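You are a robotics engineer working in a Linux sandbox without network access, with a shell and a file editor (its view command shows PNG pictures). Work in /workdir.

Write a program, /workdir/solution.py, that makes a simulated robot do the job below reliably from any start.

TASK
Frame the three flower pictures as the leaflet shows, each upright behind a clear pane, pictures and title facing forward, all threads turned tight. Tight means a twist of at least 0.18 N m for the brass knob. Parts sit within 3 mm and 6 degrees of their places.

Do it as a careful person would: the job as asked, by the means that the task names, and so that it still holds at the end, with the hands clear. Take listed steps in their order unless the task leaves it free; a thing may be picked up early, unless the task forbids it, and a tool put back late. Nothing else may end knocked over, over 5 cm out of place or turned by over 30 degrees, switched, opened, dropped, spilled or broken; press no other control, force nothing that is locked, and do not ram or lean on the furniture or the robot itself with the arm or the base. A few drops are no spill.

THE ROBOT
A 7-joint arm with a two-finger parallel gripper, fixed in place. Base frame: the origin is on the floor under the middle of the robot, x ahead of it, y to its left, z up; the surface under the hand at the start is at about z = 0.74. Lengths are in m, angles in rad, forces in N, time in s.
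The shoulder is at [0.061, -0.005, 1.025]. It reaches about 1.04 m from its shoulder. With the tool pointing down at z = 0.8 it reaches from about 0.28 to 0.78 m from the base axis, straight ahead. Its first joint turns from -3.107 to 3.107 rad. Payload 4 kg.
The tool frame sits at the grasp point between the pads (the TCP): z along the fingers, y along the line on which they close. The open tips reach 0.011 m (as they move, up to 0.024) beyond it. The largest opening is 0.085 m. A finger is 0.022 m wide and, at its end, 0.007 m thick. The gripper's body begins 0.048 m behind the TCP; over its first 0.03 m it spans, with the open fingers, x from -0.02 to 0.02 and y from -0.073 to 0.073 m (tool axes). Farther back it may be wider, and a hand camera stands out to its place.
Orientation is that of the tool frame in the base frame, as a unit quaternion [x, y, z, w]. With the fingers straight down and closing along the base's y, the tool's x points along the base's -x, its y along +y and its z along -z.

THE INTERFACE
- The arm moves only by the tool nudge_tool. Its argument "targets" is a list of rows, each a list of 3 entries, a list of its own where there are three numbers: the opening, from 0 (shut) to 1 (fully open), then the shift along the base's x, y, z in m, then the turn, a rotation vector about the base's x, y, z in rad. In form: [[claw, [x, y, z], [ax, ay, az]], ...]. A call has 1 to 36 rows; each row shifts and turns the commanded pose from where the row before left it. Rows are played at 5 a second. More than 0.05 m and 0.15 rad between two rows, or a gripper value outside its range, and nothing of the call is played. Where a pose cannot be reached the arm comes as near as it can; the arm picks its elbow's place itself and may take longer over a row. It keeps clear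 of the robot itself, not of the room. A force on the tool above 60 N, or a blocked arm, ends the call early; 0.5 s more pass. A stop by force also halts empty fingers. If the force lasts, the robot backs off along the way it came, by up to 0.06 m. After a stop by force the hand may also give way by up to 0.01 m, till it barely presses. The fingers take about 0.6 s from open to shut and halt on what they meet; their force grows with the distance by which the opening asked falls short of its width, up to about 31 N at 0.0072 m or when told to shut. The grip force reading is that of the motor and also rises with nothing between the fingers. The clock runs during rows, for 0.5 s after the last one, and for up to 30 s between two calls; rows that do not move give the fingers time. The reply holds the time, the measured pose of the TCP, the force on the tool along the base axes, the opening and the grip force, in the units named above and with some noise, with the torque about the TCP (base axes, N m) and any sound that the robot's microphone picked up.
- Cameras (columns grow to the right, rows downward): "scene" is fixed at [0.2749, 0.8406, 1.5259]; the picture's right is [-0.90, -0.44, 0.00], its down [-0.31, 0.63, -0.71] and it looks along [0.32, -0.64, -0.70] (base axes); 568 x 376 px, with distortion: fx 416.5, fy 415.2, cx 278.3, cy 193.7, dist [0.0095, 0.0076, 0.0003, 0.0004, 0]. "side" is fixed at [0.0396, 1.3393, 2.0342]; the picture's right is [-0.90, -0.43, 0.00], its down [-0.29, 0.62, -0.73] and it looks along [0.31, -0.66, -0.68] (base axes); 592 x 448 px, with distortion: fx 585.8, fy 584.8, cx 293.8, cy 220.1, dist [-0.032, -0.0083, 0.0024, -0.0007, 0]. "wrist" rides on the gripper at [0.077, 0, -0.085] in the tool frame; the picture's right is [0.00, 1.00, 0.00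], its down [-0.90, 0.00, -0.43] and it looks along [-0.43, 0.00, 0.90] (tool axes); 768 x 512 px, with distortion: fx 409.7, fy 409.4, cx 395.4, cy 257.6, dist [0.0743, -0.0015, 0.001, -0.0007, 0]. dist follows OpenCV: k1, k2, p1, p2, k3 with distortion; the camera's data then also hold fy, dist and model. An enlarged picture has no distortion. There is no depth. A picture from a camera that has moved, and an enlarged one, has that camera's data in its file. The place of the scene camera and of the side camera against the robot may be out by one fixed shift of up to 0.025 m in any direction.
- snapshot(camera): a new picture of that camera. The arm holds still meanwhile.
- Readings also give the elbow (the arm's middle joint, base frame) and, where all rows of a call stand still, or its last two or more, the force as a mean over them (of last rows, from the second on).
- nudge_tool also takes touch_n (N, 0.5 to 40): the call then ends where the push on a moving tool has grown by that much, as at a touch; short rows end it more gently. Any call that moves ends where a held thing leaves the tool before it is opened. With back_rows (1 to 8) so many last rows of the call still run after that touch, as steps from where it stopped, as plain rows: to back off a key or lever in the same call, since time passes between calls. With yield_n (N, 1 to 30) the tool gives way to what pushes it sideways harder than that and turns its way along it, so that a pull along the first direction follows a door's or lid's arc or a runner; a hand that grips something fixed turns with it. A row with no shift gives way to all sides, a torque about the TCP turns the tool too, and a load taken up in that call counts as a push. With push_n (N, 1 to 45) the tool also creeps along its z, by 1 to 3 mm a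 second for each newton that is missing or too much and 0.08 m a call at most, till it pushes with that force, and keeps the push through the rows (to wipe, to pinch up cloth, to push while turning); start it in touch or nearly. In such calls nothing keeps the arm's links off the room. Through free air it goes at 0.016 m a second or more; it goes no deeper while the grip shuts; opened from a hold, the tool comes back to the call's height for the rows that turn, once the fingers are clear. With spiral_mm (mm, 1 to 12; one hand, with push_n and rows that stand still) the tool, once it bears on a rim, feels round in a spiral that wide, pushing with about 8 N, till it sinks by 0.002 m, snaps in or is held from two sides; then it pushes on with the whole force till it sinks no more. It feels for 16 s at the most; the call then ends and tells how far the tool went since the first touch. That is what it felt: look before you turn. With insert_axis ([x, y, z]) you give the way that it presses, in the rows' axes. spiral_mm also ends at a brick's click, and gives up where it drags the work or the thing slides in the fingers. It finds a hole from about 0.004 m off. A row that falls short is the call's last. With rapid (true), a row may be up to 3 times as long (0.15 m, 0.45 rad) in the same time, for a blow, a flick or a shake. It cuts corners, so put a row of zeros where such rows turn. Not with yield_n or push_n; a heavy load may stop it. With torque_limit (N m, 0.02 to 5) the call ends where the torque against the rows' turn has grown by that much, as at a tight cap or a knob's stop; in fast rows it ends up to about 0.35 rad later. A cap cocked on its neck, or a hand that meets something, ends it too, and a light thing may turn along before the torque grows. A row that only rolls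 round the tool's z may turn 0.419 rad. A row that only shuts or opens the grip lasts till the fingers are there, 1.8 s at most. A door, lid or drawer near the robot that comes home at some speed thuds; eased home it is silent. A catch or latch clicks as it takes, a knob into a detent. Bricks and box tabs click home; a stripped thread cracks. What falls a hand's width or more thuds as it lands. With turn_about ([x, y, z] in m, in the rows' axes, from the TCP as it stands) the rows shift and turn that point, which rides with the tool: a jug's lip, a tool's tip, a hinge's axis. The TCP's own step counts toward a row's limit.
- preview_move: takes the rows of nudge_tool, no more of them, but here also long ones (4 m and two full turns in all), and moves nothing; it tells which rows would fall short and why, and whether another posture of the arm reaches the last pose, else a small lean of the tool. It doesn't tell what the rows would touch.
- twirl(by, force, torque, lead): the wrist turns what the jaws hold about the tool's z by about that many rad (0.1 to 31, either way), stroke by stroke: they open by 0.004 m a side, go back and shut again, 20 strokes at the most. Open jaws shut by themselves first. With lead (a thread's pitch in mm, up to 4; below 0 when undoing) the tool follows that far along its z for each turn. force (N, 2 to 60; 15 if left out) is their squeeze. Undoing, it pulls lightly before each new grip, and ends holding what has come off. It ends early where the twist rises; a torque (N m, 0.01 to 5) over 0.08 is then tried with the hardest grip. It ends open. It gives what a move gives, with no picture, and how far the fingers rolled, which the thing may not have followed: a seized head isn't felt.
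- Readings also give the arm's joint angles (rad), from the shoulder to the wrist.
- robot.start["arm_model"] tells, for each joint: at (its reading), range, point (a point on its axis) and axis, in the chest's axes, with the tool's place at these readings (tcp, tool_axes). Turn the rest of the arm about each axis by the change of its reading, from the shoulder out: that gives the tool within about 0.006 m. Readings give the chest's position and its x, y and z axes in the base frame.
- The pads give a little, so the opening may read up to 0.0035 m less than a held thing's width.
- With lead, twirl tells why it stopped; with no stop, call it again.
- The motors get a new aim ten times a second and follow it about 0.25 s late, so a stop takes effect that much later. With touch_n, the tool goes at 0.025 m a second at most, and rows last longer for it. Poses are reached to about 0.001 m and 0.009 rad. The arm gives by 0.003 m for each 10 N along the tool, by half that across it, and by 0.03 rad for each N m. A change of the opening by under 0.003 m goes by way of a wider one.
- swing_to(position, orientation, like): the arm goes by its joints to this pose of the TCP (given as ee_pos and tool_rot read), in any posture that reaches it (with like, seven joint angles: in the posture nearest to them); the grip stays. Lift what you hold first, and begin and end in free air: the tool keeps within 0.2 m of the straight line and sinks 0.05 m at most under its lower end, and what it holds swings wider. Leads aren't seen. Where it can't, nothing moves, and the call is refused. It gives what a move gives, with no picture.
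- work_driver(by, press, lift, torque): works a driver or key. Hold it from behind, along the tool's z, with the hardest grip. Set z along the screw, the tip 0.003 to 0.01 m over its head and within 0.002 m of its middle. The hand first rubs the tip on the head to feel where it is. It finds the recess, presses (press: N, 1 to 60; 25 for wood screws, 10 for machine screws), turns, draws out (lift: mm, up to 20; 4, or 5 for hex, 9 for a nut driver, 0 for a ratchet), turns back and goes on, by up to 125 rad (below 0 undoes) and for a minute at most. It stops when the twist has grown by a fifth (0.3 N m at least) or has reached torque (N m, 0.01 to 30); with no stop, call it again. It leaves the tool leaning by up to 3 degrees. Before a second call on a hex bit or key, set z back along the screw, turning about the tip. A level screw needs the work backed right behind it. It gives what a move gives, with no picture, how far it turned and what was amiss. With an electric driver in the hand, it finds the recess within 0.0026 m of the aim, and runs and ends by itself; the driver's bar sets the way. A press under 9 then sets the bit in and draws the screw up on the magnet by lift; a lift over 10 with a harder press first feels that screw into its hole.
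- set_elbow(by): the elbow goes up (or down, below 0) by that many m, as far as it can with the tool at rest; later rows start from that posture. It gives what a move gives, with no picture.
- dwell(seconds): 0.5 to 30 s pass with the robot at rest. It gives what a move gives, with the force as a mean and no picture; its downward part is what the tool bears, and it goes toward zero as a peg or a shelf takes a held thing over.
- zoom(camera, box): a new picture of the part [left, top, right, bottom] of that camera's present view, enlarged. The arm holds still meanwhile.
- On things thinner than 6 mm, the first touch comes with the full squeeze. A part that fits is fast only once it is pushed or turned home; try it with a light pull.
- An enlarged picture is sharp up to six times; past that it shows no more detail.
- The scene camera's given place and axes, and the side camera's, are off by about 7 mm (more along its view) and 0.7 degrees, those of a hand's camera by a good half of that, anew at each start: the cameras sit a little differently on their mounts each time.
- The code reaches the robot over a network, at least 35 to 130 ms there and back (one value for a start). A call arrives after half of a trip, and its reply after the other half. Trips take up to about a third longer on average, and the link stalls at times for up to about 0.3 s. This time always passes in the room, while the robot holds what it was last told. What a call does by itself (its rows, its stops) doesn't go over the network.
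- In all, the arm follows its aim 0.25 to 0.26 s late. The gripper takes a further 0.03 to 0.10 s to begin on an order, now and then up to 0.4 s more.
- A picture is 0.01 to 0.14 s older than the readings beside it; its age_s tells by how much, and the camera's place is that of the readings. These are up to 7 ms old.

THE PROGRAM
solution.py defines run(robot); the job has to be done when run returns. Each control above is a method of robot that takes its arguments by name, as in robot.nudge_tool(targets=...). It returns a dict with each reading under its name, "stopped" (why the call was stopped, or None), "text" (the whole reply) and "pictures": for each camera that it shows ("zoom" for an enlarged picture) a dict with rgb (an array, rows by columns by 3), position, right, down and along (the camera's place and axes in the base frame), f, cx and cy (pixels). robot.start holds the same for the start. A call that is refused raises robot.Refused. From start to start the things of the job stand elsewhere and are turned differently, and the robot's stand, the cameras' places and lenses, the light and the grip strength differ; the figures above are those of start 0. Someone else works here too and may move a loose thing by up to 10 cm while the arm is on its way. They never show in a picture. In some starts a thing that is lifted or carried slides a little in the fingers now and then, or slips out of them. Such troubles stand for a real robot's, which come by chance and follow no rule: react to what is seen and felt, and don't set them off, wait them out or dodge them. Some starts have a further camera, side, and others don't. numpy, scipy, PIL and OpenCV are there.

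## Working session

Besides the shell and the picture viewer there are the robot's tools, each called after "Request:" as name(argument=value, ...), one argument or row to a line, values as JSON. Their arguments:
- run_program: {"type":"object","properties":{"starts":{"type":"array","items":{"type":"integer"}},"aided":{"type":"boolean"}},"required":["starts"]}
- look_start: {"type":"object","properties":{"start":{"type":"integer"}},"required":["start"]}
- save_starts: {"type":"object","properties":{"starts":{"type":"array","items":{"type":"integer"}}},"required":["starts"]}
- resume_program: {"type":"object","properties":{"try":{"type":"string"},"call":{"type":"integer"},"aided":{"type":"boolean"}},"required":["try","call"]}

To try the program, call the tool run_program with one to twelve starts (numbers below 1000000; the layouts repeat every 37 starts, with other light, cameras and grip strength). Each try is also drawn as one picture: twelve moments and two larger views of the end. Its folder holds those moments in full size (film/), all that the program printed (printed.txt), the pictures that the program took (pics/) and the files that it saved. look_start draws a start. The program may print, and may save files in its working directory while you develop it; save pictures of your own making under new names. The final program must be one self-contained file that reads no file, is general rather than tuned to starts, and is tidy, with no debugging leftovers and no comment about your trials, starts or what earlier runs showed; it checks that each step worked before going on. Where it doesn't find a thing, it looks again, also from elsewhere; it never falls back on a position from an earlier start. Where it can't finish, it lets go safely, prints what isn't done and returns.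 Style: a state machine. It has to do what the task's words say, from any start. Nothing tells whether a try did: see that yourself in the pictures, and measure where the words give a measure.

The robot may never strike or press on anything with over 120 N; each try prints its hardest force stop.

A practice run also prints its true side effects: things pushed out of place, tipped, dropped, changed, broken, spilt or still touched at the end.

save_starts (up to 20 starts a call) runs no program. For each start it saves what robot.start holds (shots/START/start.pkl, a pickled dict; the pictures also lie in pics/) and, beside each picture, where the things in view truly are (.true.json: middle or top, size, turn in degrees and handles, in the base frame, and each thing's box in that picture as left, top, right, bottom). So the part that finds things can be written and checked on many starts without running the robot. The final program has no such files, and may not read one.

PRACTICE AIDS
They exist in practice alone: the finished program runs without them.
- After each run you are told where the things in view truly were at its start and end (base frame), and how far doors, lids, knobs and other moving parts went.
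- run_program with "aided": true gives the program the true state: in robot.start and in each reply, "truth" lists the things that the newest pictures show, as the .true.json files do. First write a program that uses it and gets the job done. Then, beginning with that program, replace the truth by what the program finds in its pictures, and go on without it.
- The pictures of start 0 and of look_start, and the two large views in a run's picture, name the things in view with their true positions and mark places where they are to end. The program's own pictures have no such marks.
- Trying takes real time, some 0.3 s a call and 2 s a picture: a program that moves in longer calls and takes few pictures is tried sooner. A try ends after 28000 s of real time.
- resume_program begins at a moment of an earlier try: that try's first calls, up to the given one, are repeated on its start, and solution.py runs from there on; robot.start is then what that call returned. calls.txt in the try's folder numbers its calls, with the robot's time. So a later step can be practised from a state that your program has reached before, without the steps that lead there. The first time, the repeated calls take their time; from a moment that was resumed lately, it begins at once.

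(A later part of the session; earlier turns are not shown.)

```bash
cd /workdir && cat src/c_vision.py src/d_arm.py
```

```text
# ---------------------------------------------------------------------------------- pictures

class View:
    """A picture with its camera. Views of one camera share the array with its mounting error."""

    def __init__(self, picture, mount, opening=None):
        self.rgb = np.asarray(picture["rgb"])
        self.log = cv2.GaussianBlur(np.log(self.rgb.astype(np.float32) + 12), (0, 0), 0.7)
        self.given = pose(picture["position"], np.column_stack([picture[k] for k in ("right", "down", "along")]))
        self.focal = np.array([picture["f"], picture.get("fy", picture["f"])])
        self.centre = np.array([picture["cx"], picture["cy"]])
        self.dist = picture.get("dist", np.zeros(5))
        self.size = np.array(self.rgb.shape[1::-1])
        self.mount = mount
        self.opening = opening      # of the fingers in a picture of the wrist camera

    @property
    def tool(self):
        return self.given @ inverse(CAMERA)

    @property
    def hand(self):
        return NO_BOXES if self.opening is None else hand(self.opening, 0.002).grown(0.0003).at(self.tool)

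    @property
    def pose(self):
        return self.given @ twist(self.mount)

    @property
    def eye(self):
        return self.pose[:3, 3]

    def pixels(self, local):
        """Where points given in the camera's frame show."""
        x, y = np.clip(local[:, :2] / np.maximum(local[:, 2:], 1e-3), -2, 2).T
        k1, k2, p1, p2, k3 = self.dist
        r = x * x + y * y
        scale = 1 + r * (k1 + r * (k2 + r * k3))
        return self.centre + self.focal * np.c_[x * scale + 2 * p1 * x * y + p2 * (r + 2 * x * x),
                                                y * scale + 2 * p2 * x * y + p1 * (r + 2 * y * y)]

    def project(self, points):
        return self.pixels(apply(inverse(self.pose), points))

    def inside(self, pixels, border=4):
        return np.all((pixels > border) & (pixels < self.size - 1 - border), axis=1)

    def sees(self, points, boxes=NO_BOXES):
        seen = self.inside(self.project(points)) & ((points - self.eye) @ self.pose[:3, 2] > 0.02)
        seen[seen] = ~boxes.hide(self.eye, points[seen])
        return seen

    def cover(self, boxes):
        """The mask of the pixels that the boxes cover."""
        mask = np.zeros(self.rgb.shape[:2], np.uint8)
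        for corners in boxes.corners():
            local = apply(inverse(self.pose), corners)
            if local[:, 2].min() > 0.005:
                cv2.fillConvexPoly(mask, cv2.convexHull(np.round(self.pixels(local)).astype(np.int32)), 1)
        return mask > 0

    def sample(self, image, pixels):
        grid = pixels.astype(np.float32)
        return cv2.remap(image, grid[..., 0], grid[..., 1], cv2.INTER_LINEAR, borderMode=cv2.BORDER_REPLICATE)

    def edges_near(self, pixels, normals, reach):
        """For each pixel, how far along its normal the best edge lies, and how strong it is."""
        steps = np.arange(-np.ceil(reach) - 1, np.ceil(reach) + 1.1, 0.5)
        across = pixels[:, None] + steps[:, None] * normals[:, None]
        along = (normals[:, ::-1] * (1, -1))[:, None]
        profile = sum(self.sample(self.log, across + k * along) for k in range(-2, 3)) / 5
        slope = profile[:, 2:] - profile[:, :-2]
        grey = slope.mean(2, keepdims=True)
        strength = np.linalg.norm(grey + 2 * (slope - grey), axis=2)
        before, here, after = strength[:, :-2], strength[:, 1:-1], strength[:, 2:]
        merit = ((here > before) & (here >= after)) * here * np.exp(-(steps[2:-2] / reach) ** 2)
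        best = (np.arange(len(pixels)), merit.argmax(1))
        before, here, after = before[best], here[best], after[best]
        offset = steps[2:-2][best[1]] + 0.25 * (before - after) / np.minimum(before - 2 * here + after, -1e-6)
        return offset, here * (merit[best] > 0)


def visible_outline(view, outline, where, boxes):
    """The outline's points that the view shows, with their normals in the picture and their size of a pixel."""
    points, tangents = apply(where, outline[:, :3]), outline[:, 3:6] @ where[:3, :3].T
    side = np.cross(tangents, unit(points - view.eye))
    points = points + outline[:, 6:] * unit(side)
    seen = view.sees(points, boxes) & (np.linalg.norm(side, axis=1) > 0.12)
    points, tangents = points[seen], tangents[seen]
    pixels = view.project(points)
    normals = unit(view.project(points + 1e-4 * tangents) - pixels)[:, ::-1] * (1, -1)
    return points, pixels, normals, (points - view.eye) @ view.pose[:3, 2] / view.focal[0]


def fit_outline(shape, start, views, spread, reaches, others=NO_BOXES, frame=None, mount_spread=0.0):
    """Moves a shape till its outline lies on the edges in the views.

    spread: how far it may be from start, as three shifts and three turns in frame (its own if
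    left out). reaches: how far edges are looked for, in m, round by round. With mount_spread the
    mounting error of the views' camera is fitted too. Gives the pose and the share of the visible
    outline that lies on an edge.
    """
    frame = start if frame is None else frame
    mount = views[0].mount
    scale = np.r_[spread, np.broadcast_to(mount_spread, 6)]
    state, first_mount, share = np.zeros(12), mount.copy(), 0.0

    def placed():
        return frame @ twist(state[:6] * scale[:6]) @ inverse(frame) @ start

    for reach in reaches:
        where = placed()
        boxes = others + shape.solid.grown(-0.0004).at(where)
        rows, misses, limits, found = [], [], [], []
        sights = [(view, shape.outline, where, boxes + view.hand, 1) for view in views]
        if np.any(mount_spread):
            sights += [(view, finger_outline(view.opening), view.tool, NO_BOXES, 0)
                       for view in views if view.opening and view.opening > 0.02]
        for view, outline, at, blockers, moving in sights:
            points, pixels, normals, size = visible_outline(view, outline, at, blockers)
            if len(points) < 4:
                continue
            offset, strength = view.edges_near(pixels, normals, max(2.0, reach / np.median(size)))
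            slope = np.column_stack([np.sum((view.project(points + 1e-5 * axis) - pixels) * normals, 1)
                                     for axis in (X, Y, Z)]) * size[:, None] / 1e-5
            row = []
            for origin, sign in ((frame, moving), (view.pose, -1)):
                row += [sign * slope @ origin[:3, :3], sign * np.cross(points - origin[:3, 3], slope) @ origin[:3, :3]]
            rows.append(np.hstack(row) * scale)
            misses.append(offset * size)
            limits.append(np.maximum(size, 0.0005))
            found.append(strength > 0.035)
        if not rows:
            return where, 0.0
        rows, misses, limits, found = np.vstack(rows), np.hstack(misses), np.hstack(limits), np.hstack(found)
        step = np.zeros(12)
        for softness in np.geomspace(reach, reach / 4, 6):
            left = misses - rows @ step
            weight = found / (1 + (left / np.maximum(softness, 0.4 * limits)) ** 2) ** 2 / (2 * limits) ** 2
            step = np.linalg.solve(rows.T @ (rows * weight[:, None]) + np.eye(12), rows.T @ (weight * misses) - state)
        state += step
        mount[:] = first_mount + state[6:] * scale[6:]
        share = float(np.mean(found & (np.abs(misses - rows @ step) < 1.2 * limits)))
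    return placed(), share


# ---------------------------------------------------------------------------------- the arm

FORWARD = np.diag([1.0, -1.0, -1.0])    # fingers down, the camera on the side away from the robot


class Setback(Exception):
    """A step that did not work; the job looks again and tries anew."""


class Arm:
    def __init__(self, robot):
        self.robot = robot
        self.read(robot.start)
        self.claw = self.opening
        self.mount = np.zeros(6)
        self.offsets = []
        model, chest = robot.start["arm_model"], np.array(robot.start["chest position"])
        shoulder, elbow, wrist = (np.array(model["point"][i]) for i in (1, 3, 5))
        self.shoulder = chest + np.array([*model["point"][0][:2], shoulder[2]])
        self.upper_arm, self.forearm = np.linalg.norm(elbow - shoulder), np.linalg.norm(wrist - elbow)
        self.hand_length = np.linalg.norm(model["tcp"] - wrist)

    def read(self, reply):
        self.reply = reply
        self.pose = pose(reply["ee_pos"], Rotation.from_quat(reply["tool_rot"]).as_matrix())
        self.opening = float(np.clip(reply["opening"], 0, FULL_OPENING))
        return reply.get("stopped")

    def look(self):
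        """A picture of the wrist camera, placed in the frame of the arm's own readings."""
        picture = self.robot.snapshot(camera="wrist")["pictures"]["wrist"]
        view = View(picture, self.mount, self.opening)
        self.offsets.append(self.pose[:3, 3] - view.tool[:3, 3])
        view.given = shifted(view.given, np.median(self.offsets, axis=0))
        return view

    # What the arm can reach, judged by where its wrist has to be.

    def posture(self, tool):
        """The wrist's distance and bearing, the TCP's height, and the tool's lean (two angles) and roll from there."""
        wrist = tool[:3, 3] - self.hand_length * tool[:3, 2] - self.shoulder
        bearing = np.arctan2(wrist[1], wrist[0])
        local = rotation_of(-bearing * Z) @ tool[:3, :3] @ FORWARD
        lean = unit(np.array([-local[1, 2], local[0, 2], 0])) * np.arccos(np.clip(local[2, 2], -1, 1))
        rolled = rotation_of(-lean) @ local
        return np.array([np.hypot(*wrist[:2]), bearing, tool[2, 3], *lean[:2], np.arctan2(rolled[1, 0], rolled[0, 0])])

    def tool_at(self, posture):
        radius, bearing, height, *lean, roll = posture
        rotation = rotation_of(bearing * Z) @ rotation_of([*lean, 0]) @ rotation_of(roll * Z) @ FORWARD
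        position = self.shoulder + radius * rotation_of(bearing * Z)[:, 0] + self.hand_length * rotation[:, 2]
        return pose((*position[:2], height), rotation)

    def strain(self, tools):
        """For an array of poses: about 0 where they are easy, more near the arm's limits, endless beyond them."""
        wrist = tools[..., :3, 3] - self.hand_length * tools[..., :3, 2] - self.shoulder
        span, radius = np.linalg.norm(wrist, axis=-1), np.linalg.norm(wrist[..., :2], axis=-1)
        cosine = (span ** 2 + self.forearm ** 2 - self.upper_arm ** 2) / (2 * span * self.forearm)
        slope = (np.arctan2(wrist[..., 2], radius) - np.arccos(np.clip(cosine, -1, 1)))[..., None]
        outward = unit(wrist * (1, 1, 0))
        forearm = outward * np.cos(slope) + Z * np.sin(slope)
        bend = np.arccos(np.clip(np.sum(forearm * tools[..., :3, 2], -1), -1, 1))
        roll = np.arccos(np.clip(np.sum(tools[..., :3, 0] * unit(outward + Z), -1), -1, 1))
        longest = self.upper_arm + self.forearm
        margin = np.min([(span - 0.262) / 0.05, (longest - 0.012 - span) / 0.03, (radius - 0.22) / 0.05,
                         (1.92 - bend) / 0.3], axis=0)
        return np.where(margin > 0, np.clip(1 - margin, 0, 1) + 0.8 * np.clip(roll - 1.5, 0, None), np.inf)

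    # Moves.

    def rows(self, poses, step=0.045, swing=0.14):
        rows, before = [], self.pose
        for after in poses:
            shift, spin = after[:3, 3] - before[:3, 3], turn_between(before, after)
            count = int(max(1, np.ceil(np.linalg.norm(shift) / step), np.ceil(np.linalg.norm(spin) / swing)))
            rows += [self.row(shift / count, spin / count)] * count
            before = after
        return rows

    def row(self, shift=(0, 0, 0), spin=(0, 0, 0)):
        return [float(np.clip(self.claw / FULL_OPENING, 0, 1)), [float(v) for v in shift], [float(v) for v in spin]]

    def play(self, rows, **options):
        """Gives why the rows ended early, or None."""
        for first in range(0, len(rows), 36):
            stopped = self.read(self.robot.nudge_tool(targets=rows[first:first + 36], **options))
            if stopped:
                return stopped
        return None

    def can_follow(self, poses):
        picked = np.unique(np.linspace(0, len(poses) - 1, 36).round().astype(int))
        rows = self.rows([poses[i] for i in picked], step=4, swing=4)
        try:
            return "fall short" not in self.robot.preview_move(targets=rows)["text"]
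        except self.robot.Refused:
            return False

    def move(self, *poses, step=0.045):
        """Through free air, along straight lines."""
        stopped = self.play(self.rows(poses, step) + [self.row()])
        if stopped or distance(self.pose, poses[-1]) > 0.008 or angle(self.pose, poses[-1]) > 0.06:
            raise Setback(f"the arm did not get there ({stopped or 'out of reach'})")

    def aimed(self, tool, point):
        """The pose that puts a point of the tool frame where tool would; turns within the joints' play are left out."""
        if angle(self.pose, tool) > 0.012:
            return tool
        return shifted(self.pose, apply(tool, point) - apply(self.pose, point))

    def close_in(self, tool, back, stops, point=np.zeros(3)):
        """Comes towards tool from the direction back and aims anew at each stop, so that no joint has to reverse."""
        for stop in stops:
            self.move(self.aimed(shifted(tool, stop * back), point), step=0.02)

    def feel(self, tool, force, step, point=np.zeros(3)):
        """Goes slowly towards a pose, and tells whether it met something on the way."""
        return bool(self.play(self.rows([self.aimed(tool, point)], step), touch_n=force))

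    def grip(self, opening):
        self.claw = opening
        self.play([self.row()] * 2)

    def raise_elbow(self):
        if self.reply["elbow"][2] < self.shoulder[2] + 0.15:
            self.read(self.robot.set_elbow(by=0.25))

    def swing(self, tool):
        """Goes by the joints into the posture with the elbow up and the wrist unwound."""
        _, bearing, _, _, _, roll = self.posture(tool)
        like = [float(bearing), 0.4, 0.0, 1.6, 0.0, 1.0, float(roll)]
        try:
            stopped = self.read(self.robot.swing_to(position=tool[:3, 3].tolist(), like=like,
                                                    orientation=Rotation.from_matrix(tool[:3, :3]).as_quat().tolist()))
        except self.robot.Refused as refusal:
            stopped = str(refusal)
        if stopped:
            raise Setback(f"the arm did not swing round ({stopped})")

    def ways(self, start, goal, body, obstacles):
        """Free ways from start to goal, as lists of poses, the low ones first."""
        a, b = self.posture(start), self.posture(goal)
        margin = min(0.02, 0.7 * body.at(start).gap(obstacles), 0.7 * body.at(goal).gap(obstacles))
        margin = min(margin, 1.5 * margin - 0.0005)
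        rolls = [roll for roll in b[5] + np.array([0, -2, 2]) * np.pi if abs(roll - a[5]) < 5.5]
        for b[5] in sorted(rolls, key=lambda roll: abs(roll - a[5]) + abs(roll)):
            span = max(np.abs((b - a) * (22, 18, 0, 8, 8, 8)).max(), 1)
            for rise, pull in sorted(itertools.product((0, 0.03, 0.06, 0.1, 0.15, 0.22), (0, 0.06, -0.06, 0.14)),
                                     key=lambda bend: bend[0] + abs(bend[1])):
                s = np.linspace(0, 1, int(np.ceil(max(span + 45 * rise, 22 * abs(b[2] - a[2]) + 60 * rise))) + 2)[:, None]
                along = s * s * (3 - 2 * s) if rise else s
                path = a + (b - a) * along + 4 * s * (1 - s) * np.array([-pull, 0, rise, 0, 0, 0])
                halves = np.vstack([path, (path[1:] + path[:-1]) / 2])
                poses = np.array([self.tool_at(p) for p in halves[1:]])
                if np.isfinite(self.strain(poses)).all() and body.at(poses).clear_of(obstacles, margin):
                    yield list(poses[:len(path) - 1])
                    break

    def travel(self, goal, obstacles, load=NO_BOXES, then=()):
        """Goes to goal round the obstacles, in a posture from which the poses in then can be followed."""
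        body = hand(max(self.claw, self.opening)) + load
        for rewound in (False, True):
            for way in self.ways(self.pose, goal, body, obstacles):
                if self.can_follow([*way, *then]):
                    self.move(*way)
                    return self.raise_elbow()
            if not rewound:
                self.rewind(goal, body, obstacles)
        raise Setback("there is no way for the arm")

    def rewind(self, goal, body, obstacles):
        """Rises well above everything and swings into a fresh posture for the goal."""
        def aloft(tool):
            posture = self.posture(tool) * (0, 1, 0, 0.5, 0.5, 1)
            return self.tool_at(posture + (0.38, 0, self.shoulder[2] + 0.11, 0, 0, 0))

        way = next(self.ways(self.pose, aloft(self.pose), body, obstacles), None)
        if way is not None:
            self.play(self.rows(way))
        if self.pose[2, 3] < self.shoulder[2] + 0.05:
            raise Setback("the arm cannot rise")
        self.swing(aloft(goal))
```

```bash
cd /workdir && cat src/e_plan.py src/g_job.py
```

```text
# ---------------------------------------------------------------------------------- planning

STANDOFF = 0.07         # from here the hand looks at a part before it goes in
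LIFT = 0.03
SPARE = 0.004
REGRASP_COST = 1.5


@dataclass(eq=False)
class Part:
    kind: Kind
    pose: np.ndarray
    place: Place = None     # set once the part sits in it

    @property
    def solid(self):
        return self.kind.solid.at(self.pose)


@dataclass(eq=False)
class Transfer:
    """One pick and put: with the part seen as turned by alike, the hand takes it by grasp and brings it to target."""
    part: Part
    alike: np.ndarray
    grasp: Grasp
    target: np.ndarray
    place: Place            # None where the part is only put down for a new grip
    fall: float
    cost: float


def backed(tool, by):
    return tool @ pose(-by * Z)


def opened(grasp):
    return min(FULL_OPENING, grasp.width + 0.016)


class Planner:
    """Chooses grasps for one part among the given obstacles."""

    def __init__(self, arm, part, obstacles, barred=()):
        self.arm, self.part, self.kind, self.obstacles = arm, part, part.kind, obstacles
        self.grasps = [g for g in self.kind.grasps if g not in barred]
        self.tools = np.array([g.tool for g in self.grasps])
        self.costs = np.array([g.cost for g in self.grasps])
        self.checked = {}

    def strain(self, where, rise, among=slice(None)):
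        tools = where @ self.tools[among]
        return np.max([self.arm.strain(t) for t in (tools, backed(tools, STANDOFF), pose(rise * Z) @ tools)], axis=0)

    def room(self, where, index):
        """Whether the hand can come and go for this grasp."""
        key = (where.tobytes(), index)
        if key not in self.checked:
            grasp = self.grasps[index]
            tool, body = where @ grasp.tool, hand(opened(grasp), SPARE)
            poses = [backed(tool, by) for by in (0, 0.02, 0.045, STANDOFF)] + [shifted(tool, LIFT * Z)]
            self.checked[key] = (hand(grasp.width, SPARE).at(tool).clear_of(self.obstacles, 0.0012)
                                 and body.at(poses).clear_of(self.obstacles, 0.0012)
                                 and hand(opened(grasp), 0.001).at(grasp.tool).clear_of(self.kind.solid, 0.0012))
        return self.checked[key]

    def endings(self, place, target):
        """For each grasp that can set the part into its place: its index, its cost and the part's fall."""
        costs = self.costs + [self.kind.tilt_cost(g) for g in self.grasps] + self.strain(target, place.entry + 0.035)
        falls = np.arange(0, self.kind.fall + 0.001, 0.004)
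        found = []
        for index in np.argsort(costs)[:np.isfinite(costs).sum()]:
            fall = next((f for f in falls if self.room(shifted(target, (f - 0.002) * Z), index)), None)
            if fall is not None:
                found.append((index, costs[index] + 8 * fall, fall))
        return found

    def best(self, where, indices, costs):
        """The cheapest of these grasps with which the part can be taken from where: (cost, alike, rank)."""
        totals = np.array([costs + self.strain(where @ alike, LIFT, indices) for alike in self.kind.alike])
        for flat in np.argsort(totals, axis=None)[:np.isfinite(totals).sum()]:
            which, rank = np.unravel_index(flat, totals.shape)
            if self.room(where @ self.kind.alike[which], indices[rank]):
                return totals[which, rank], self.kind.alike[which], rank
        return np.inf, None, None

    def transfer(self, place, target, spots):
        """The next pick and put towards the place: straight there, or by way of one of the spots."""
        endings = self.endings(place, target)
        if not endings:
            return None
        indices, costs, falls = (np.array(column) for column in zip(*endings))
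        cost, alike, rank = self.best(self.part.pose, indices, costs)
        chosen = None if alike is None else Transfer(self.part, alike, self.grasps[indices[rank]], target, place,
                                                     falls[rank], cost)
        if cost < costs.min() + REGRASP_COST or not self.kind.rests:
            return chosen
        strains = self.strain(self.part.pose, LIFT)
        firsts = np.array([i for i in np.flatnonzero(np.isfinite(strains)) if self.room(self.part.pose, i)], int)
        if len(firsts) == 0:
            return chosen
        options = []
        for spot, extra in spots(self.kind):
            first = self.costs[firsts] + strains[firsts] + self.strain(spot, LIFT, firsts) + REGRASP_COST + extra
            second = min(np.min(costs + self.strain(spot @ alike, LIFT, indices)) for alike in self.kind.alike)
            options.append((first.min() + second, first, spot))
        for bound, first, spot in sorted(options, key=lambda option: option[0])[:60]:
            if bound >= cost - 0.1:
                break
            rank = next((r for r in np.argsort(first)[:np.isfinite(first).sum()] if self.room(spot, firsts[r])), None)
            total = np.inf if rank is None else first[rank] + self.best(spot, indices, costs)[0]
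            if total < cost:
                cost, chosen = total, Transfer(self.part, pose(), self.grasps[firsts[rank]], spot, None, 0.0, total)
        return chosen


# ---------------------------------------------------------------------------------- the job

class Job:
    """A state machine: each state is a method that does one step and names the next state."""

    def __init__(self, robot):
        self.arm = Arm(robot)
        self.fixture = None
        self.leaflet = NO_BOXES
        self.parts = []
        self.transfer = None
        self.held = None            # the held part's pose in the tool frame
        self.tight = []
        self.random = np.random.default_rng(0)

    # The model of the room.

    def obstacles(self, without=None):
        boxes = (GROUND + FURNITURE.grown(0.001)).at(self.fixture) + self.leaflet
        return sum((p.solid.grown(0.001) for p in self.parts if p is not without), boxes)

    def sight_blockers(self, without=None):
        return sum((p.solid for p in self.parts if p is not without and p.kind is not PANE),
                   ROUGH_FIXTURE.solid.at(self.fixture))

    def spots(self, part):
        """Free places on the board where a part can be put down, each with a cost."""
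        kind, obstacles, found = part.kind, self.obstacles(part), []
        low, high = np.array(BOARD[::2]) + 0.008, np.array(BOARD[1::2]) - 0.008
        for _ in range(2500):
            rest = turn(Z, 15 * self.random.integers(24)) @ kind.rests[self.random.integers(len(kind.rests))]
            spot = shifted(rest, (*self.random.uniform(low, high), np.abs(rest[2, :3]) @ kind.size / 2))
            corners = kind.solid.at(spot).corners()[0, :, :2]
            if (corners > low).all() and (corners < high).all():
                gap = kind.solid.at(self.fixture @ shifted(spot, 0.002 * Z)).gap(obstacles[2:])
                if gap > 0.012:
                    found.append((self.fixture @ spot, 15 * (0.03 - gap)))
            if len(found) == 120:
                break
        return found

    def camera_over(self, target, away, bearing, tilt):
        """The tool pose from which the camera looks at a point of the fixture."""
        rotation = (self.fixture @ turn(Z, bearing) @ turn(Y, -tilt))[:3, :3] @ FORWARD
        camera = pose(rotation=rotation) @ CAMERA
        return pose(apply(self.fixture, np.array(target)) - away * camera[:3, 2] - camera[:3, 3], rotation)

    # The states.

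    def survey(self):
        self.fixture, self.parts, self.leaflet = self.guess()
        self.arm.claw, views = 0.022, []
        for target, away, bearing, tilt in (((-0.06, -0.25, 0), 0.40, 0, 25), ((-0.02, 0, 0.02), 0.32, 75, 50),
                                            ((-0.06, 0, 0), 0.40, 0, 25), ((-0.06, 0.24, 0), 0.40, 15, 30),
                                            ((-0.02, 0.02, 0.02), 0.30, -35, 10)):
            self.arm.travel(self.camera_over(target, away, bearing, tilt), self.obstacles())
            views.append(self.arm.look())
        start = self.fixture
        self.fixture, share = fit_outline(ROUGH_FIXTURE, self.fixture, views, [0.01] * 3 + [0.0005, 0.0005, 0.02],
                                          [0.012, 0.008, 0.006, 0.004, 0.003, 0.002, 0.0015],
                                          self.sight_blockers()[1:], mount_spread=[0.004] * 3 + [0.005] * 3)
        self.fixture, share2 = fit_outline(FIXTURE, self.fixture, views, [0.003] * 3 + [0.0005, 0.0005, 0.005],
                                           [0.0015, 0.001, 0.001], self.sight_blockers()[1:], mount_spread=[0.002] * 3 + [0.003] * 3)
        note("fixture", share, share2, off(start, self.fixture), "mount", self.arm.mount * 1e3)
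        return "choose"

    def choose(self):
        filled = [p.place for p in self.parts]
        for part in self.parts:
            if part.kind is KNOB and part.place and part.place not in self.tight:
                return "tighten"
        place = next((p for p in PLACES if p not in filled), None)
        if place is None:
            return "done"
        options = []
        for part in self.parts:
            if part.kind is place.kind and part.place is None:
                planner = Planner(self.arm, part, self.obstacles(part))
                options.append(planner.transfer(place, self.fixture @ place.pose, lambda kind: self.spots(part)))
        options = [o for o in options if o]
        if not options:
            raise Setback(f"no way to take the {place.kind.name}")
        t = self.transfer = min(options, key=lambda o: o.cost)
        note("plan", t.part.kind.name, apply(inverse(self.fixture), t.part.pose[:3, 3]), "to", apply(inverse(self.fixture), t.target[:3, 3]), "tilt", t.grasp.tilt, "cost", t.cost, "fall", t.fall)
        return "approach"

    def approach(self):
        arm, t = self.arm, self.transfer
        part, tool = t.part, t.part.pose @ t.alike @ t.grasp.tool
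        arm.claw = opened(t.grasp)
        arm.travel(backed(tool, STANDOFF), self.obstacles(), then=[tool, shifted(tool, LIFT * Z)])
        view = arm.look()
        level = pose(part.pose[:3, 3], self.fixture[:3, :3])
        start = part.pose
        if self.recheck(part):
            return "choose"
        part.pose, share = fit_outline(part.kind, part.pose, [view], [0.004, 0.004, 0.0003, 0.002, 0.002, 0.03],
                                       [0.004, 0.003, 0.002, 0.001, 0.001], self.sight_blockers(part), level)
        note("seen", share, off(start, part.pose, level))
        return "grasp"

    def grasp(self):
        arm, t = self.arm, self.transfer
        tool = t.part.pose @ t.alike @ t.grasp.tool
        arm.close_in(tool, -tool[:3, 2], (0.045, 0.03))
        if arm.feel(tool, 6, 0.005):
            note("met", arm.reply["text"])
            arm.move(backed(tool, STANDOFF))
            raise Setback("the fingers met something")
        note("at grasp", off(tool, arm.pose), arm.reply["wrist_force"])
        arm.grip(0.0)
        note("gripped", arm.opening, arm.reply["grasp_force"], off(tool, arm.pose), arm.reply["wrist_force"])
        slip = inverse(arm.pose) @ tool
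        self.held = twist(np.r_[slip[:3, 3] * (1, 0, 1), turn_between(pose(), slip) * Y]) @ inverse(t.grasp.tool)
        self.see_held("first")
        arm.move(shifted(arm.pose, LIFT * Z), step=0.015)
        return "carry"

    def see_held(self, tag=""):
        arm, t = self.arm, self.transfer
        view = arm.look()
        start, pads = view.tool @ self.held, view.tool @ pose(0.015 * Z)
        seen, share = fit_outline(t.part.kind, start, [view], [0.003, 0.0004, 0.003, 0.004, 0.04, 0.004],
                                  [0.003, 0.002, 0.001, 0.001], self.sight_blockers(t.part), pads)
        note("held", tag, share, off(start, seen, pads), "end", off(start, seen, start @ pose(-t.part.kind.size[2] / 2 * Z)), arm.opening)
        return inverse(view.tool) @ seen, share

    def carry(self):
        arm, t = self.arm, self.transfer
        obstacles, load = self.obstacles(t.part), t.part.kind.solid.at(self.held)
        tool = t.target @ inverse(self.held)
        rise = (t.place.entry if t.place else 0) + 0.02
        while not load.at(shifted(tool, rise * Z)).clear_of(obstacles, 0.008):
            rise += 0.004
        arm.travel(shifted(tool, rise * Z), obstacles, load, then=[shifted(tool, t.fall * Z)])
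        self.tries = 0
        return "put"

    def put(self):
        arm, t = self.arm, self.transfer
        held, share = self.see_held("hover")
        if share > 0.6 and distance(held @ pose(-t.part.kind.size[2] / 2 * Z), self.held @ pose(-t.part.kind.size[2] / 2 * Z)) > 0.002:
            self.held = held
        dither = self.fixture[:3, :3] @ [(0, 0, 0), (0.0015, 0, 0), (-0.0015, 0, 0), (0, 0.0015, 0), (0, -0.0015, 0)][self.tries]
        tool, entry = shifted(t.target, dither) @ inverse(self.held), t.place.entry if t.place else 0
        end = apply(self.held, -t.part.kind.size[2] / 2 * Z)

        def above(height):
            return shifted(tool, height * Z)

        def miss():
            return ((apply(arm.pose, end) - apply(tool, end)) @ self.fixture[:3, :3] * 1e3).round(1), (turn_between(tool, arm.pose) * 1e3).round(), arm.reply["wrist_force"], arm.reply["torque"]

        arm.close_in(tool, Z, (entry + 0.011, entry + 0.004), end)
        note("over", *miss())
        if t.part.kind is KNOB and t.place:
            return "done"
        if entry > 0.01:
            met = arm.feel(above(entry - 0.008), 6, 0.002, end)
            note("entry", met, *miss())
            if met:
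                arm.look()
                arm.move(above(entry + 0.02))
                self.tries += 1
                return "put"
            met = arm.feel(above(t.fall or 0.007), 10, 0.005, end)
            note("down", met, *miss())
        if not t.fall or entry <= 0.01:
            met = arm.feel(above(t.fall or -0.003), 5, 0.0015, end)
            note("seat", met, *miss())
        arm.grip(opened(t.grasp))
        t.part.pose, t.part.place, self.held = t.target, t.place, None
        arm.move(backed(arm.pose, STANDOFF), step=0.025)
        seen, share = fit_outline(t.part.kind, t.target, [arm.look()], [0.002, 0.002, 0.004, 0.01, 0.01, 0.03],
                                  [0.003, 0.002, 0.001, 0.001], self.sight_blockers(t.part))
        note("put", share, off(t.target, seen))
        return "choose"
```

```bash
cd /workdir && cat build.py dev/harness.py dev/run1.py dev/truth.py dev/lib.py dev/fake.py t9.py t8.py dev/mont.py
```

```text
import glob,sys
s=''.join(open(f).read() for f in sorted(glob.glob('/workdir/src/*.py')))
for a in sys.argv[1:]:
    s+='\n'+(open(a).read() if a.endswith('.py') else a)+'\n'
open('/workdir/solution.py','w').write(s.rstrip()+'\n')
# ---- dev harness (not part of the final program)
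import pickle, io, time, traceback
np.set_printoptions(precision=3, suppress=True, linewidth=220)
def off(a, b, frame=None):
    f = a if frame is None else frame
    c = inverse(f) @ b @ inverse(a) @ f
    if frame is not None and distance(frame, a) > 0.13: c[:3, 3] = (b[:3, 3] - a[:3, 3]) @ f[:3, :3]
    return "[" + " ".join(f"{v:.1f}" for v in c[:3, 3] * 1e3) + " | " + " ".join(f"{v:.0f}" for v in turn_between(pose(), c) * 1e3) + "]"
SPY = None
def note(*a):
    print(f"#{SPY.n} t{SPY.t:.0f}" if SPY else "", *[f"{v:.3f}" if isinstance(v, float) else str(v).replace("\n", " | ") for v in a])
class Spy:
    def __init__(s, robot, n=0):
        s.r, s.n, s.t, s.log, s.Refused, s.start, s.truth = robot, n, 0, [], robot.Refused, robot.start, robot.start.get('truth')
    def __getattr__(s, name):
        def call(**kw):
            s.n += 1
            r = getattr(s.r, name)(**kw)
            s.t = r.get('time', s.t)
            if r.get('pictures') and r.get('truth'): s.truth = r['truth']
            s.log.append((s.n, name, kw, {k: v for k, v in r.items() if k != 'pictures'}))
            if name == 'preview_move' and 'fall short' in r['text']: note('PREVIEW', r['text'][:200])
            if r.get('sound') or r.get('heard'): note('SOUND', r.get('sound'), r.get('heard'))
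            if name == 'set_elbow': note('ELBOW', r['elbow'], r['joint angles'], r['ee_pos'], r['text'][:100])
            return r
        return call
NAMED = {'POST': POST, 'PANE': PANE, 'PLATE': PLATE, 'RAIL': RAIL, 'KNOB': KNOB, **{f'PIC{i}': p for i, p in enumerate(PICTURES)}, **{f'PL{i}': p for i, p in enumerate(PLACES)}}
def dumps(x):
    f = io.BytesIO(); p = pickle.Pickler(f)
    def pid(o):
        if isinstance(o, Spy): return 'robot'
        if isinstance(o, type) and o.__name__ in globals() and globals()[o.__name__] is o and o.__module__ == Job.__module__: return 'class ' + o.__name__
        return next((k for k, v in NAMED.items() if v is o), None)
    p.persistent_id = pid; p.dump(x); return f.getvalue()
def loads(b, robot=None):
    u = pickle.Unpickler(io.BytesIO(b))
    u.persistent_load = lambda k: robot if k == 'robot' else globals()[k[6:]] if k.startswith('class ') else NAMED[k]
    return u.load()
def guess(self):
    T = SPY.truth; F = true_fixture(T)
    return F, true_parts(T, F), Boxes.spanning((0.0, 0.03, -.3, .3, -0.02, 0.3)).at(F @ pose((0.16, 0, 0)) @ turn(Y, 25))
def recheck(self, part):
    seen = [p for p in true_parts(SPY.truth, self.fixture) if p.kind is part.kind]
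    if any(distance(p.pose, part.pose) < 0.006 for p in seen): return False
    T = SPY.snapshot(camera='scene')['truth']
    new = [p for p in true_parts(T, self.fixture) if p.kind is part.kind and all(distance(p.pose, q.pose) > 0.006 for q in self.parts)]
    note('MOVED', part.pose[:3, 3], [p.pose[:3, 3] for p in new]); part.pose = new[0].pose
    return True
Job.guess, Job.recheck = guess, recheck
def run(robot):
    global SPY
    SPY = Spy(robot); job = Job(SPY); state = 'survey'; saved = {}
    if RESUME:
        state, blob = pickle.load(open(f'/workdir/runs/{RESUME[0]}/dev.pkl', 'rb'))['saved'][RESUME[1]]
        job.__dict__.update(loads(blob, SPY)); SPY.n = RESUME[1]
    try:
        while state != 'done':
            saved[SPY.n] = (state, dumps(job.__dict__)); note('==', state, job.arm.reply['joint angles'])
            state = getattr(job, state)()
    except Exception:
        print(traceback.format_exc())
    saved[SPY.n] = (state, dumps(job.__dict__))
    pickle.dump(dict(saved=saved, log=SPY.log), open('dev.pkl', 'wb'))
KINDS={'grooved post':POST,'fern picture':PICTURES[0],'rose picture':PICTURES[1],'poppy picture':PICTURES[2],'acrylic pane':PANE,'top rail':RAIL,'brass knob':KNOB,'title plate':PLATE}
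def true_fixture(T):
    t=[x for x in T if x['name']=='title plate'][0]
    F=turn(Z,t['yaw']+90); F[:3,3]=np.array(t['centre'])+F[:3,:3]@[.18,-.1,-.011]; return F
def true_parts(T,F):
    out=[]
    for t in T:
        if t['name'] not in KINDS: continue
        k=KINDS[t['name']]; R=turn(Z,t['yaw']+90)
        if t['tilt']:
            s=1
            if k is RAIL: s=np.sign(apply(inverse(F),np.array(t['centre']))[0])*np.sign(R[:3,0]@F[:3,0])
            R=R@turn(Y,s*t['tilt'])
        out.append(Part(k,pose(t['centre'],R[:3,:3])))
    return out
import glob,sys,json,os,pickle,time
for f in sorted(glob.glob('/workdir/src/*.py')): exec(compile(open(f).read(),f,'exec'))
np.set_printoptions(precision=3,suppress=True,linewidth=200)
def shot(s):
    st=pickle.load(open(f'/workdir/shots/{s}/start.pkl','rb'))
    T={}
    for c in ('scene','side','wrist'):
        p=f'/workdir/shots/{s}/pics/000_{c}.true.json'
        if os.path.exists(p):
            for x in json.load(open(p))['things']: T[(x['name'],tuple(x['centre']))]=x
    return st,list(T.values())
exec(open('/workdir/dev/truth.py').read())
exec(open('/workdir/dev/harness.py').read())
def runlog(run):
    d=pickle.load(open(f'/workdir/runs/{run}/dev.pkl','rb')); return d
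def tool_of(r): return pose(r['ee_pos'],Rotation.from_quat(r['tool_rot']).as_matrix())
def runviews(run,mount,cam='wrist'):
    """call number -> View"""
    d=runlog(run); fs=sorted(f for f in glob.glob(f'/workdir/runs/{run}/pics/*_{cam}.json') if not os.path.basename(f).startswith('000'))
    calls=[c for c in d['log'] if (c[1]=='snapshot' and c[2]['camera']==cam) or (cam=='zoom' and c[1]=='zoom')]; out={}
    for f,c in zip(fs[len(fs)-len(calls):],calls):
        j=json.load(open(f)); j['rgb']=cv2.imread(f[:-4]+'png')[...,::-1].copy(); r=[x[3] for x in d['log'] if x[0]<c[0] and 'ee_pos' in x[3]][-1]; t=tool_of(r)
        out[c[0]]=View(j,mount,float(np.clip(r['opening'],0,.085))); out[c[0]].ee=t; out[c[0]].reply=r; out[c[0]].truth=c[3].get('truth')
    if cam=='wrist':
        b=np.median([v.ee[:3,3]-(v.given@inverse(CAMERA))[:3,3] for v in out.values()],axis=0)
        for v in out.values(): v.given=shifted(v.given,b)
    return out
def state(run,n):
    s=runlog(run)['saved']; k=max(k for k in s if k<=n); return loads(s[k][1])
def draw(v,sh,F,sc=1,others=NO_BOXES,im=None,col=(0,255,0)):
    if im is None: im=cv2.resize(v.rgb,None,fx=sc,fy=sc,interpolation=cv2.INTER_CUBIC)
    for u in visible_outline(v,sh.outline,F,others+v.hand+sh.solid.grown(-.0004).at(F))[1]: cv2.circle(im,tuple(np.round(((u+.5)*sc-.5)*16).astype(int)),14,col,-1,cv2.LINE_AA,4)
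    return im
def save(im,f='/workdir/pics/m.png'): cv2.imwrite(f,np.ascontiguousarray(im[...,::-1]))
def grid(ims,cols):
    ims=list(ims)+[np.zeros_like(ims[0])]*(-len(ims)%cols); return np.vstack([np.hstack(ims[i:i+cols]) for i in range(0,len(ims),cols)])

def cviews(s,mount):
    S=pickle.load(open(f'/workdir/dev/C{s}.pkl','rb')); vs=[View(S[k],mount,0.0) for k in 'abcdef']
    o=np.median([S[k]['p']-v.tool[:3,3] for k,v in zip('abcdef',vs)],axis=0)
    vs.append(View(S['start']['wrist'],mount,.085))
    for v in vs: v.given=shifted(v.given,o)
    return pose(S['O'],S['Y']),S['truth'],vs
# kinematic stand-in robot: no physics, for catching plain bugs offline
class Fake:
    class Refused(Exception): pass
    def __init__(s,st,T):
        s.start=dict(st,truth=T); s.T=T; s.p=pose(st['ee_pos'],Rotation.from_quat(st['tool_rot']).as_matrix()); s.t=0; s.o=.085
    def reply(s,**k): return dict(dict(stopped=None,text='',time=s.t,ee_pos=s.p[:3,3].copy(),tool_rot=Rotation.from_matrix(s.p[:3,:3]).as_quat(),opening=s.o,grasp_force=0,wrist_force=[0,0,0],torque=[0,0,0],truth=s.T,elbow=[0,0,1.4]),**{'joint angles':[0]*7},**k)
    def nudge_tool(s,targets,**k):
        assert len(targets)<=36
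        for c,d,w in targets:
            assert np.linalg.norm(d)<=.05 and np.linalg.norm(w)<=.42
            s.p=pose(s.p[:3,3]+d,rotation_of(w)@s.p[:3,:3]); s.o=c*.085; s.t+=.2
        s.t+=.6; return s.reply()
    def preview_move(s,targets): return dict(text='every row is in reach')
    def swing_to(s,position,orientation,like): s.p=pose(position,Rotation.from_quat(orientation).as_matrix()); s.t+=8; return s.reply()
    def snapshot(s,camera):
        c=s.p@CAMERA; return s.reply(pictures={camera:dict(s.start['pictures']['wrist'],rgb=np.zeros((512,768,3),np.uint8),position=c[:3,3],right=c[:3,0],down=c[:3,1],along=c[:3,2])})
exec(open('dev/lib.py').read()); exec(open('solution.py').read()); exec(open('dev/fake.py').read())
Job.recheck=lambda s,p:False
os.chdir('/tmp'); run(Fake(*shot(int(sys.argv[1]))))
exec(open('dev/lib.py').read())
class R: pass
def leaflet(F): return Boxes.spanning((0.0,0.03,-.3,.3,-0.02,0.3)).at(F@pose((0.16,0,0))@turn(Y,25))
rng=np.random.default_rng(0)
for s in map(int,sys.argv[1:]):
    st,T=shot(s); r=R(); r.start=st; arm=Arm(r); F=true_fixture(T); parts=true_parts(T,F)
    fixed=(GROUND+FURNITURE.grown(.001)).at(F)+leaflet(F)
    print('== start',s,F[:2,3],len(parts))
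    def obst(but):
        o=fixed
        for p in parts:
            if p is not but: o=o+p.solid.grown(.002)
        return o
    for place in PLACES:
        while True:
            t0=time.time(); opts=[]
            for p in parts:
                if p.kind is place.kind and p.place is None:
                    o=obst(p)
                    def spots(kind):
                        n=0
                        for i in range(3000):
                            rest=kind.rests[rng.integers(len(kind.rests))]; h=np.abs(rest[2,:3])@kind.size/2
                            sp=F@pose((rng.uniform(-.22,.1),rng.uniform(-.4,.4),h))@turn(Z,rng.integers(12)*30)@rest
                            c=apply(inverse(F),kind.solid.at(sp).corners()[0])
                            if c[:,0].min()<-.222 or c[:,0].max()>.1 or np.abs(c[:,1]).max()>.4: continue
                            if kind.solid.at(shifted(sp,.015*Z)).gap(o)<.012: continue
                            yield sp,0.0
                            n+=1
                            if n>150: return
                    t=Planner(arm,p,o).transfer(place,F@place.pose,spots)
                    if t: opts.append(t)
            if not opts: print(place.kind.name,'NONE',round(time.time()-t0,1)); break
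            t=min(opts,key=lambda t:t.cost); pk=t.part.pose@t.alike@t.grasp.tool
            print(f"{place.kind.name:8s} from {apply(inverse(F),t.part.pose[:3,3])} picktilt {np.degrees(np.arctan2(pk[2,0],-pk[2,2])):.0f} -> {apply(inverse(F),t.target[:3,3])} {'final' if t.place else 'PARK'} tilt {t.grasp.tilt:.0f} w {t.grasp.width} fall {t.fall:.3f} cost {t.cost:.2f} {time.time()-t0:.1f}s")
            t.part.pose=t.target; t.part.place=t.place
            if t.place: break
import sys
from PIL import Image, ImageDraw
# mont.py out cols scale files...
out,cols,sc=sys.argv[1],int(sys.argv[2]),float(sys.argv[3]); fs=sys.argv[4:]
ims=[Image.open(f).convert('RGB') for f in fs]
w=int(max(i.size[0] for i in ims)*sc); h=int(max(i.size[1] for i in ims)*sc)
W=Image.new('RGB',(w*cols,h*((len(ims)+cols-1)//cols)))
for k,(m,f) in enumerate(zip(ims,fs)):
    m=m.resize((int(m.size[0]*sc),int(m.size[1]*sc)),Image.LANCZOS); ImageDraw.Draw(m).text((3,3),f.split('/')[-1],fill=(0,255,0))
    W.paste(m,((k%cols)*w,(k//cols)*h))
W.save(out)
```

View /workdir/runs/008_start0/film.png

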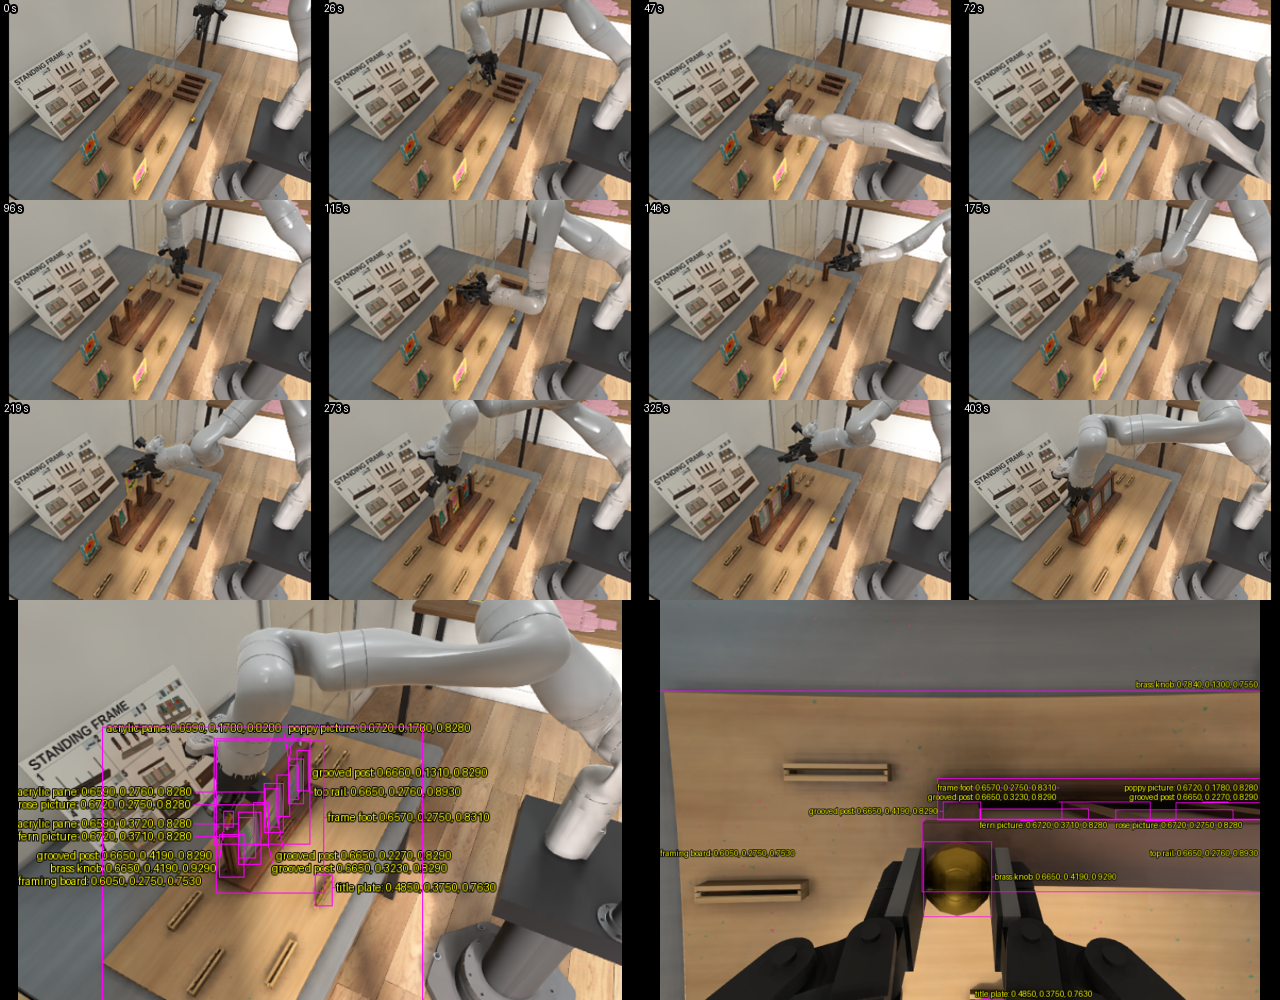

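```bash
cd /workdir && ls runs/008_start0 runs/008_start0/pics | tr '\n' ' '; tail -30 runs/008_start0/printed.txt; tail -25 runs/008_start0/calls.txt | cut -c1-200
```

```text
runs/008_start0: calls.txt dev.pkl film film.png pics printed.txt solution.py  runs/008_start0/pics: 000_scene.json 000_scene.png 000_side.json 000_side.png 000_wrist.json 000_wrist.png 004_wrist.json 004_wrist.png 007_wrist.json 007_wrist.png 011_wrist.json 011_wrist.png 014_wrist.json 014_wrist.png 018_wrist.json 018_wrist.png 022_wrist.json 022_wrist.png 028_wrist.json 028_wrist.png 033_wrist.json 033_wrist.png 042_wrist.json 042_wrist.png 047_wrist.json 047_wrist.png 053_wrist.json 053_wrist.png 060_wrist.json 060_wrist.png 070_wrist.json 070_wrist.png 074_wrist.json 074_wrist.png 080_wrist.json 080_wrist.png 085_wrist.json 085_wrist.png 094_wrist.json 094_wrist.png 098_wrist.json 098_wrist.png 104_wrist.json 104_wrist.png 110_wrist.json 110_wrist.png 117_wrist.json 117_wrist.png 120_wrist.json 120_wrist.png 126_wrist.json 126_wrist.png 131_wrist.json 131_wrist.png 140_wrist.json 140_wrist.png 144_wrist.json 144_wrist.png 149_wrist.json 149_wrist.png 154_wrist.json 154_wrist.png 161_wrist.json 161_wrist.png 165_wrist.json 165_wrist.png 170_wrist.json 170_wrist.png 175_wrist.json 175_wrist.png 182_wrist.json 182_wrist.png 186_wrist.json 186_wrist.png 191_wrist.json 191_wrist.png 195_wrist.json 195_wrist.png 203_wrist.json 203_wrist.png 207_wrist.json 207_wrist.png 212_wrist.json 212_wrist.png 216_wrist.json 216_wrist.png 224_wrist.json 224_wrist.png 227_wrist.json 227_wrist.png 233_wrist.json 233_wrist.png 237_wrist.json 237_wrist.png 245_wrist.json 245_wrist.png 248_wrist.json 248_wrist.png 253_wrist.json 253_wrist.png 258_wrist.json 258_wrist.png 265_wrist.json 265_wrist.png 268_wrist.json 268_wrist.png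 274_wrist.json 274_wrist.png 278_wrist.json 278_wrist.png 284_wrist.json 284_wrist.png 289_wrist.json 289_wrist.png 294_wrist.json 294_wrist.png 298_wrist.json 298_wrist.png 306_wrist.json 306_wrist.png 310_wrist.json 310_wrist.png 315_wrist.json 315_wrist.png 319_wrist.json 319_wrist.png #247 t356 put 1.000 [-0.7 -0.0 -1.8 | -2 -0 8]
#247 t356 == choose [-0.155, 1.056, -1.19, 1.491, 0.929, 1.126, 0.452]
#247 t356 plan top rail [-0.124  0.006  0.007] to [-0.     0.     0.141] tilt 55 cost 0.400 fall 0.000
#247 t356 == approach [-0.155, 1.056, -1.19, 1.491, 0.929, 1.126, 0.452]
#250 t364 ELBOW [0.3879, -0.122, 1.2603] [-0.332, 0.984, -0.354, 1.709, -0.925, 0.869, 2.435] [0.5418, 0.2018, 0.8166] time: 364.1 | ee_pos: [0.5418, 0.2018, 0.8166] | tool_rot: [0.628, 0.627, 0.323, -0.328] | wrist_force: [-
#251 t364 seen 0.976 [-0.7 -1.0 -0.1 | -0 -0 4]
#251 t364 == grasp [-0.332, 0.984, -0.354, 1.709, -0.925, 0.869, 2.435]
#254 t368 at grasp [1.5 -0.7 -0.1 | 4 -2 6] [-0.6, 0.3, -0.5]
#255 t370 gripped 0.032 30.800 [1.3 -0.5 -0.3 | 0 0 4] [-0.1, -0.9, 3.0]
#256 t370 held first 0.937 [-0.5 -0.3 1.5 | 3 5 -2] end [-0.4 1.0 -1.2 | 5 0 3] 0.032
#257 t371 == carry [-0.246, 1.011, -0.401, 1.724, -1.0, 0.763, 2.443]
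#259 t374 == put [-0.14, 0.923, -0.29, 1.166, -0.806, 1.175, 1.901]
#260 t374 held hover 0.941 [-0.5 -0.2 1.3 | 2 13 -2] end [-0.3 1.0 -1.0 | 13 0 3] 0.032
#262 t376 over [-0.1  0.4 27.1] [-0. -1. -1.] [-0.4, 0.4, -1.9] [0.0, 0.01, 0.01]
#263 t378 entry False [-0.1  1.3 15.3] [-1. -1. -2.] [0.1, -1.6, -0.6] [-0.01, 0.0, 0.07]
#264 t379 down False [-0.1  1.1 13.8] [ 2. -5.  1.] [-1.1, 0.5, 8.3] [-0.05, 0.01, 0.0]
#265 t380 seat True [-0.2  1.1 13.6] [12. -6.  2.] [0.2, -0.4, 0.5] [0.1, -0.01, 0.02]
#268 t383 put 0.967 [0.2 0.8 -0.6 | 5 -0 1]
#268 t383 == choose [-0.225, 0.918, -0.274, 1.141, -0.785, 1.272, 1.932]
#268 t383 plan knob [-0.242 -0.088  0.003] to [-0.     0.144  0.163] tilt 20 cost 0.444 fall 0.000
#268 t383 == approach [-0.225, 0.918, -0.274, 1.141, -0.785, 1.272, 1.932]
#271 t391 seen 0.745 [0.2 -0.1 -0.0 | -0 0 -0]
#271 t391 == grasp [1.349, 0.59, 0.757, 2.077, -0.099, 0.541, -1.278]
#274 t395 at grasp [1.0 -0.0 -0.9 | -3 1 -2] [-0.7, -0.4, 0.1]
#275 t396 gripped 0.026 30.300 [0.9 -0.0 -1.2 | -3 1 -2] [0.0, 0.4, 0.8]
#276 t396 held first 0.889 [-0.5 -0.1 -0.0 | 0 -4 0] end [-0.6 0.1 -0.2 | 0 4 -0] 0.026
#277 t398 == carry [1.227, 0.658, 0.684, 2.094, -0.138, 0.429, -1.211]
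#279 t401 == put [0.838, 0.923, 0.426, 0.742, -0.145, 1.225, -0.592]
#280 t401 held hover 0.917 [-0.8 -0.1 -0.1 | 0 -6 0] end [-0.9 0.1 -0.1 | 0 6 -0] 0.026
#282 t403 over [-0.1  0.1 14.1] [ 4. -2.  1.] [-0.2, 0.2, -0.6] [-0.01, 0.02, 0.03]
258 371.5 s preview_move
259 373.9 s nudge_tool
260 373.9 s snapshot
261 375.0 s nudge_tool
262 376.0 s nudge_tool
263 377.8 s nudge_tool
264 378.8 s nudge_tool
265 380.2 s nudge_tool
266 381.4 s nudge_tool
267 382.8 s nudge_tool
268 382.9 s snapshot
269 383.5 s preview_move
270 390.7 s nudge_tool
271 390.8 s snapshot
272 392.1 s nudge_tool
273 393.1 s nudge_tool
274 394.9 s nudge_tool
275 396.0 s nudge_tool
276 396.1 s snapshot
277 397.6 s nudge_tool
278 397.7 s preview_move
279 401.3 s nudge_tool
280 401.4 s snapshot
281 402.4 s nudge_tool
282 403.4 s nudge_tool
```

```bash
cd /workdir && python dev/mont.py pics/m.png 2 1 runs/008_start0/pics/{298,306,310,319}_wrist.png
```

```text
(no output)
```

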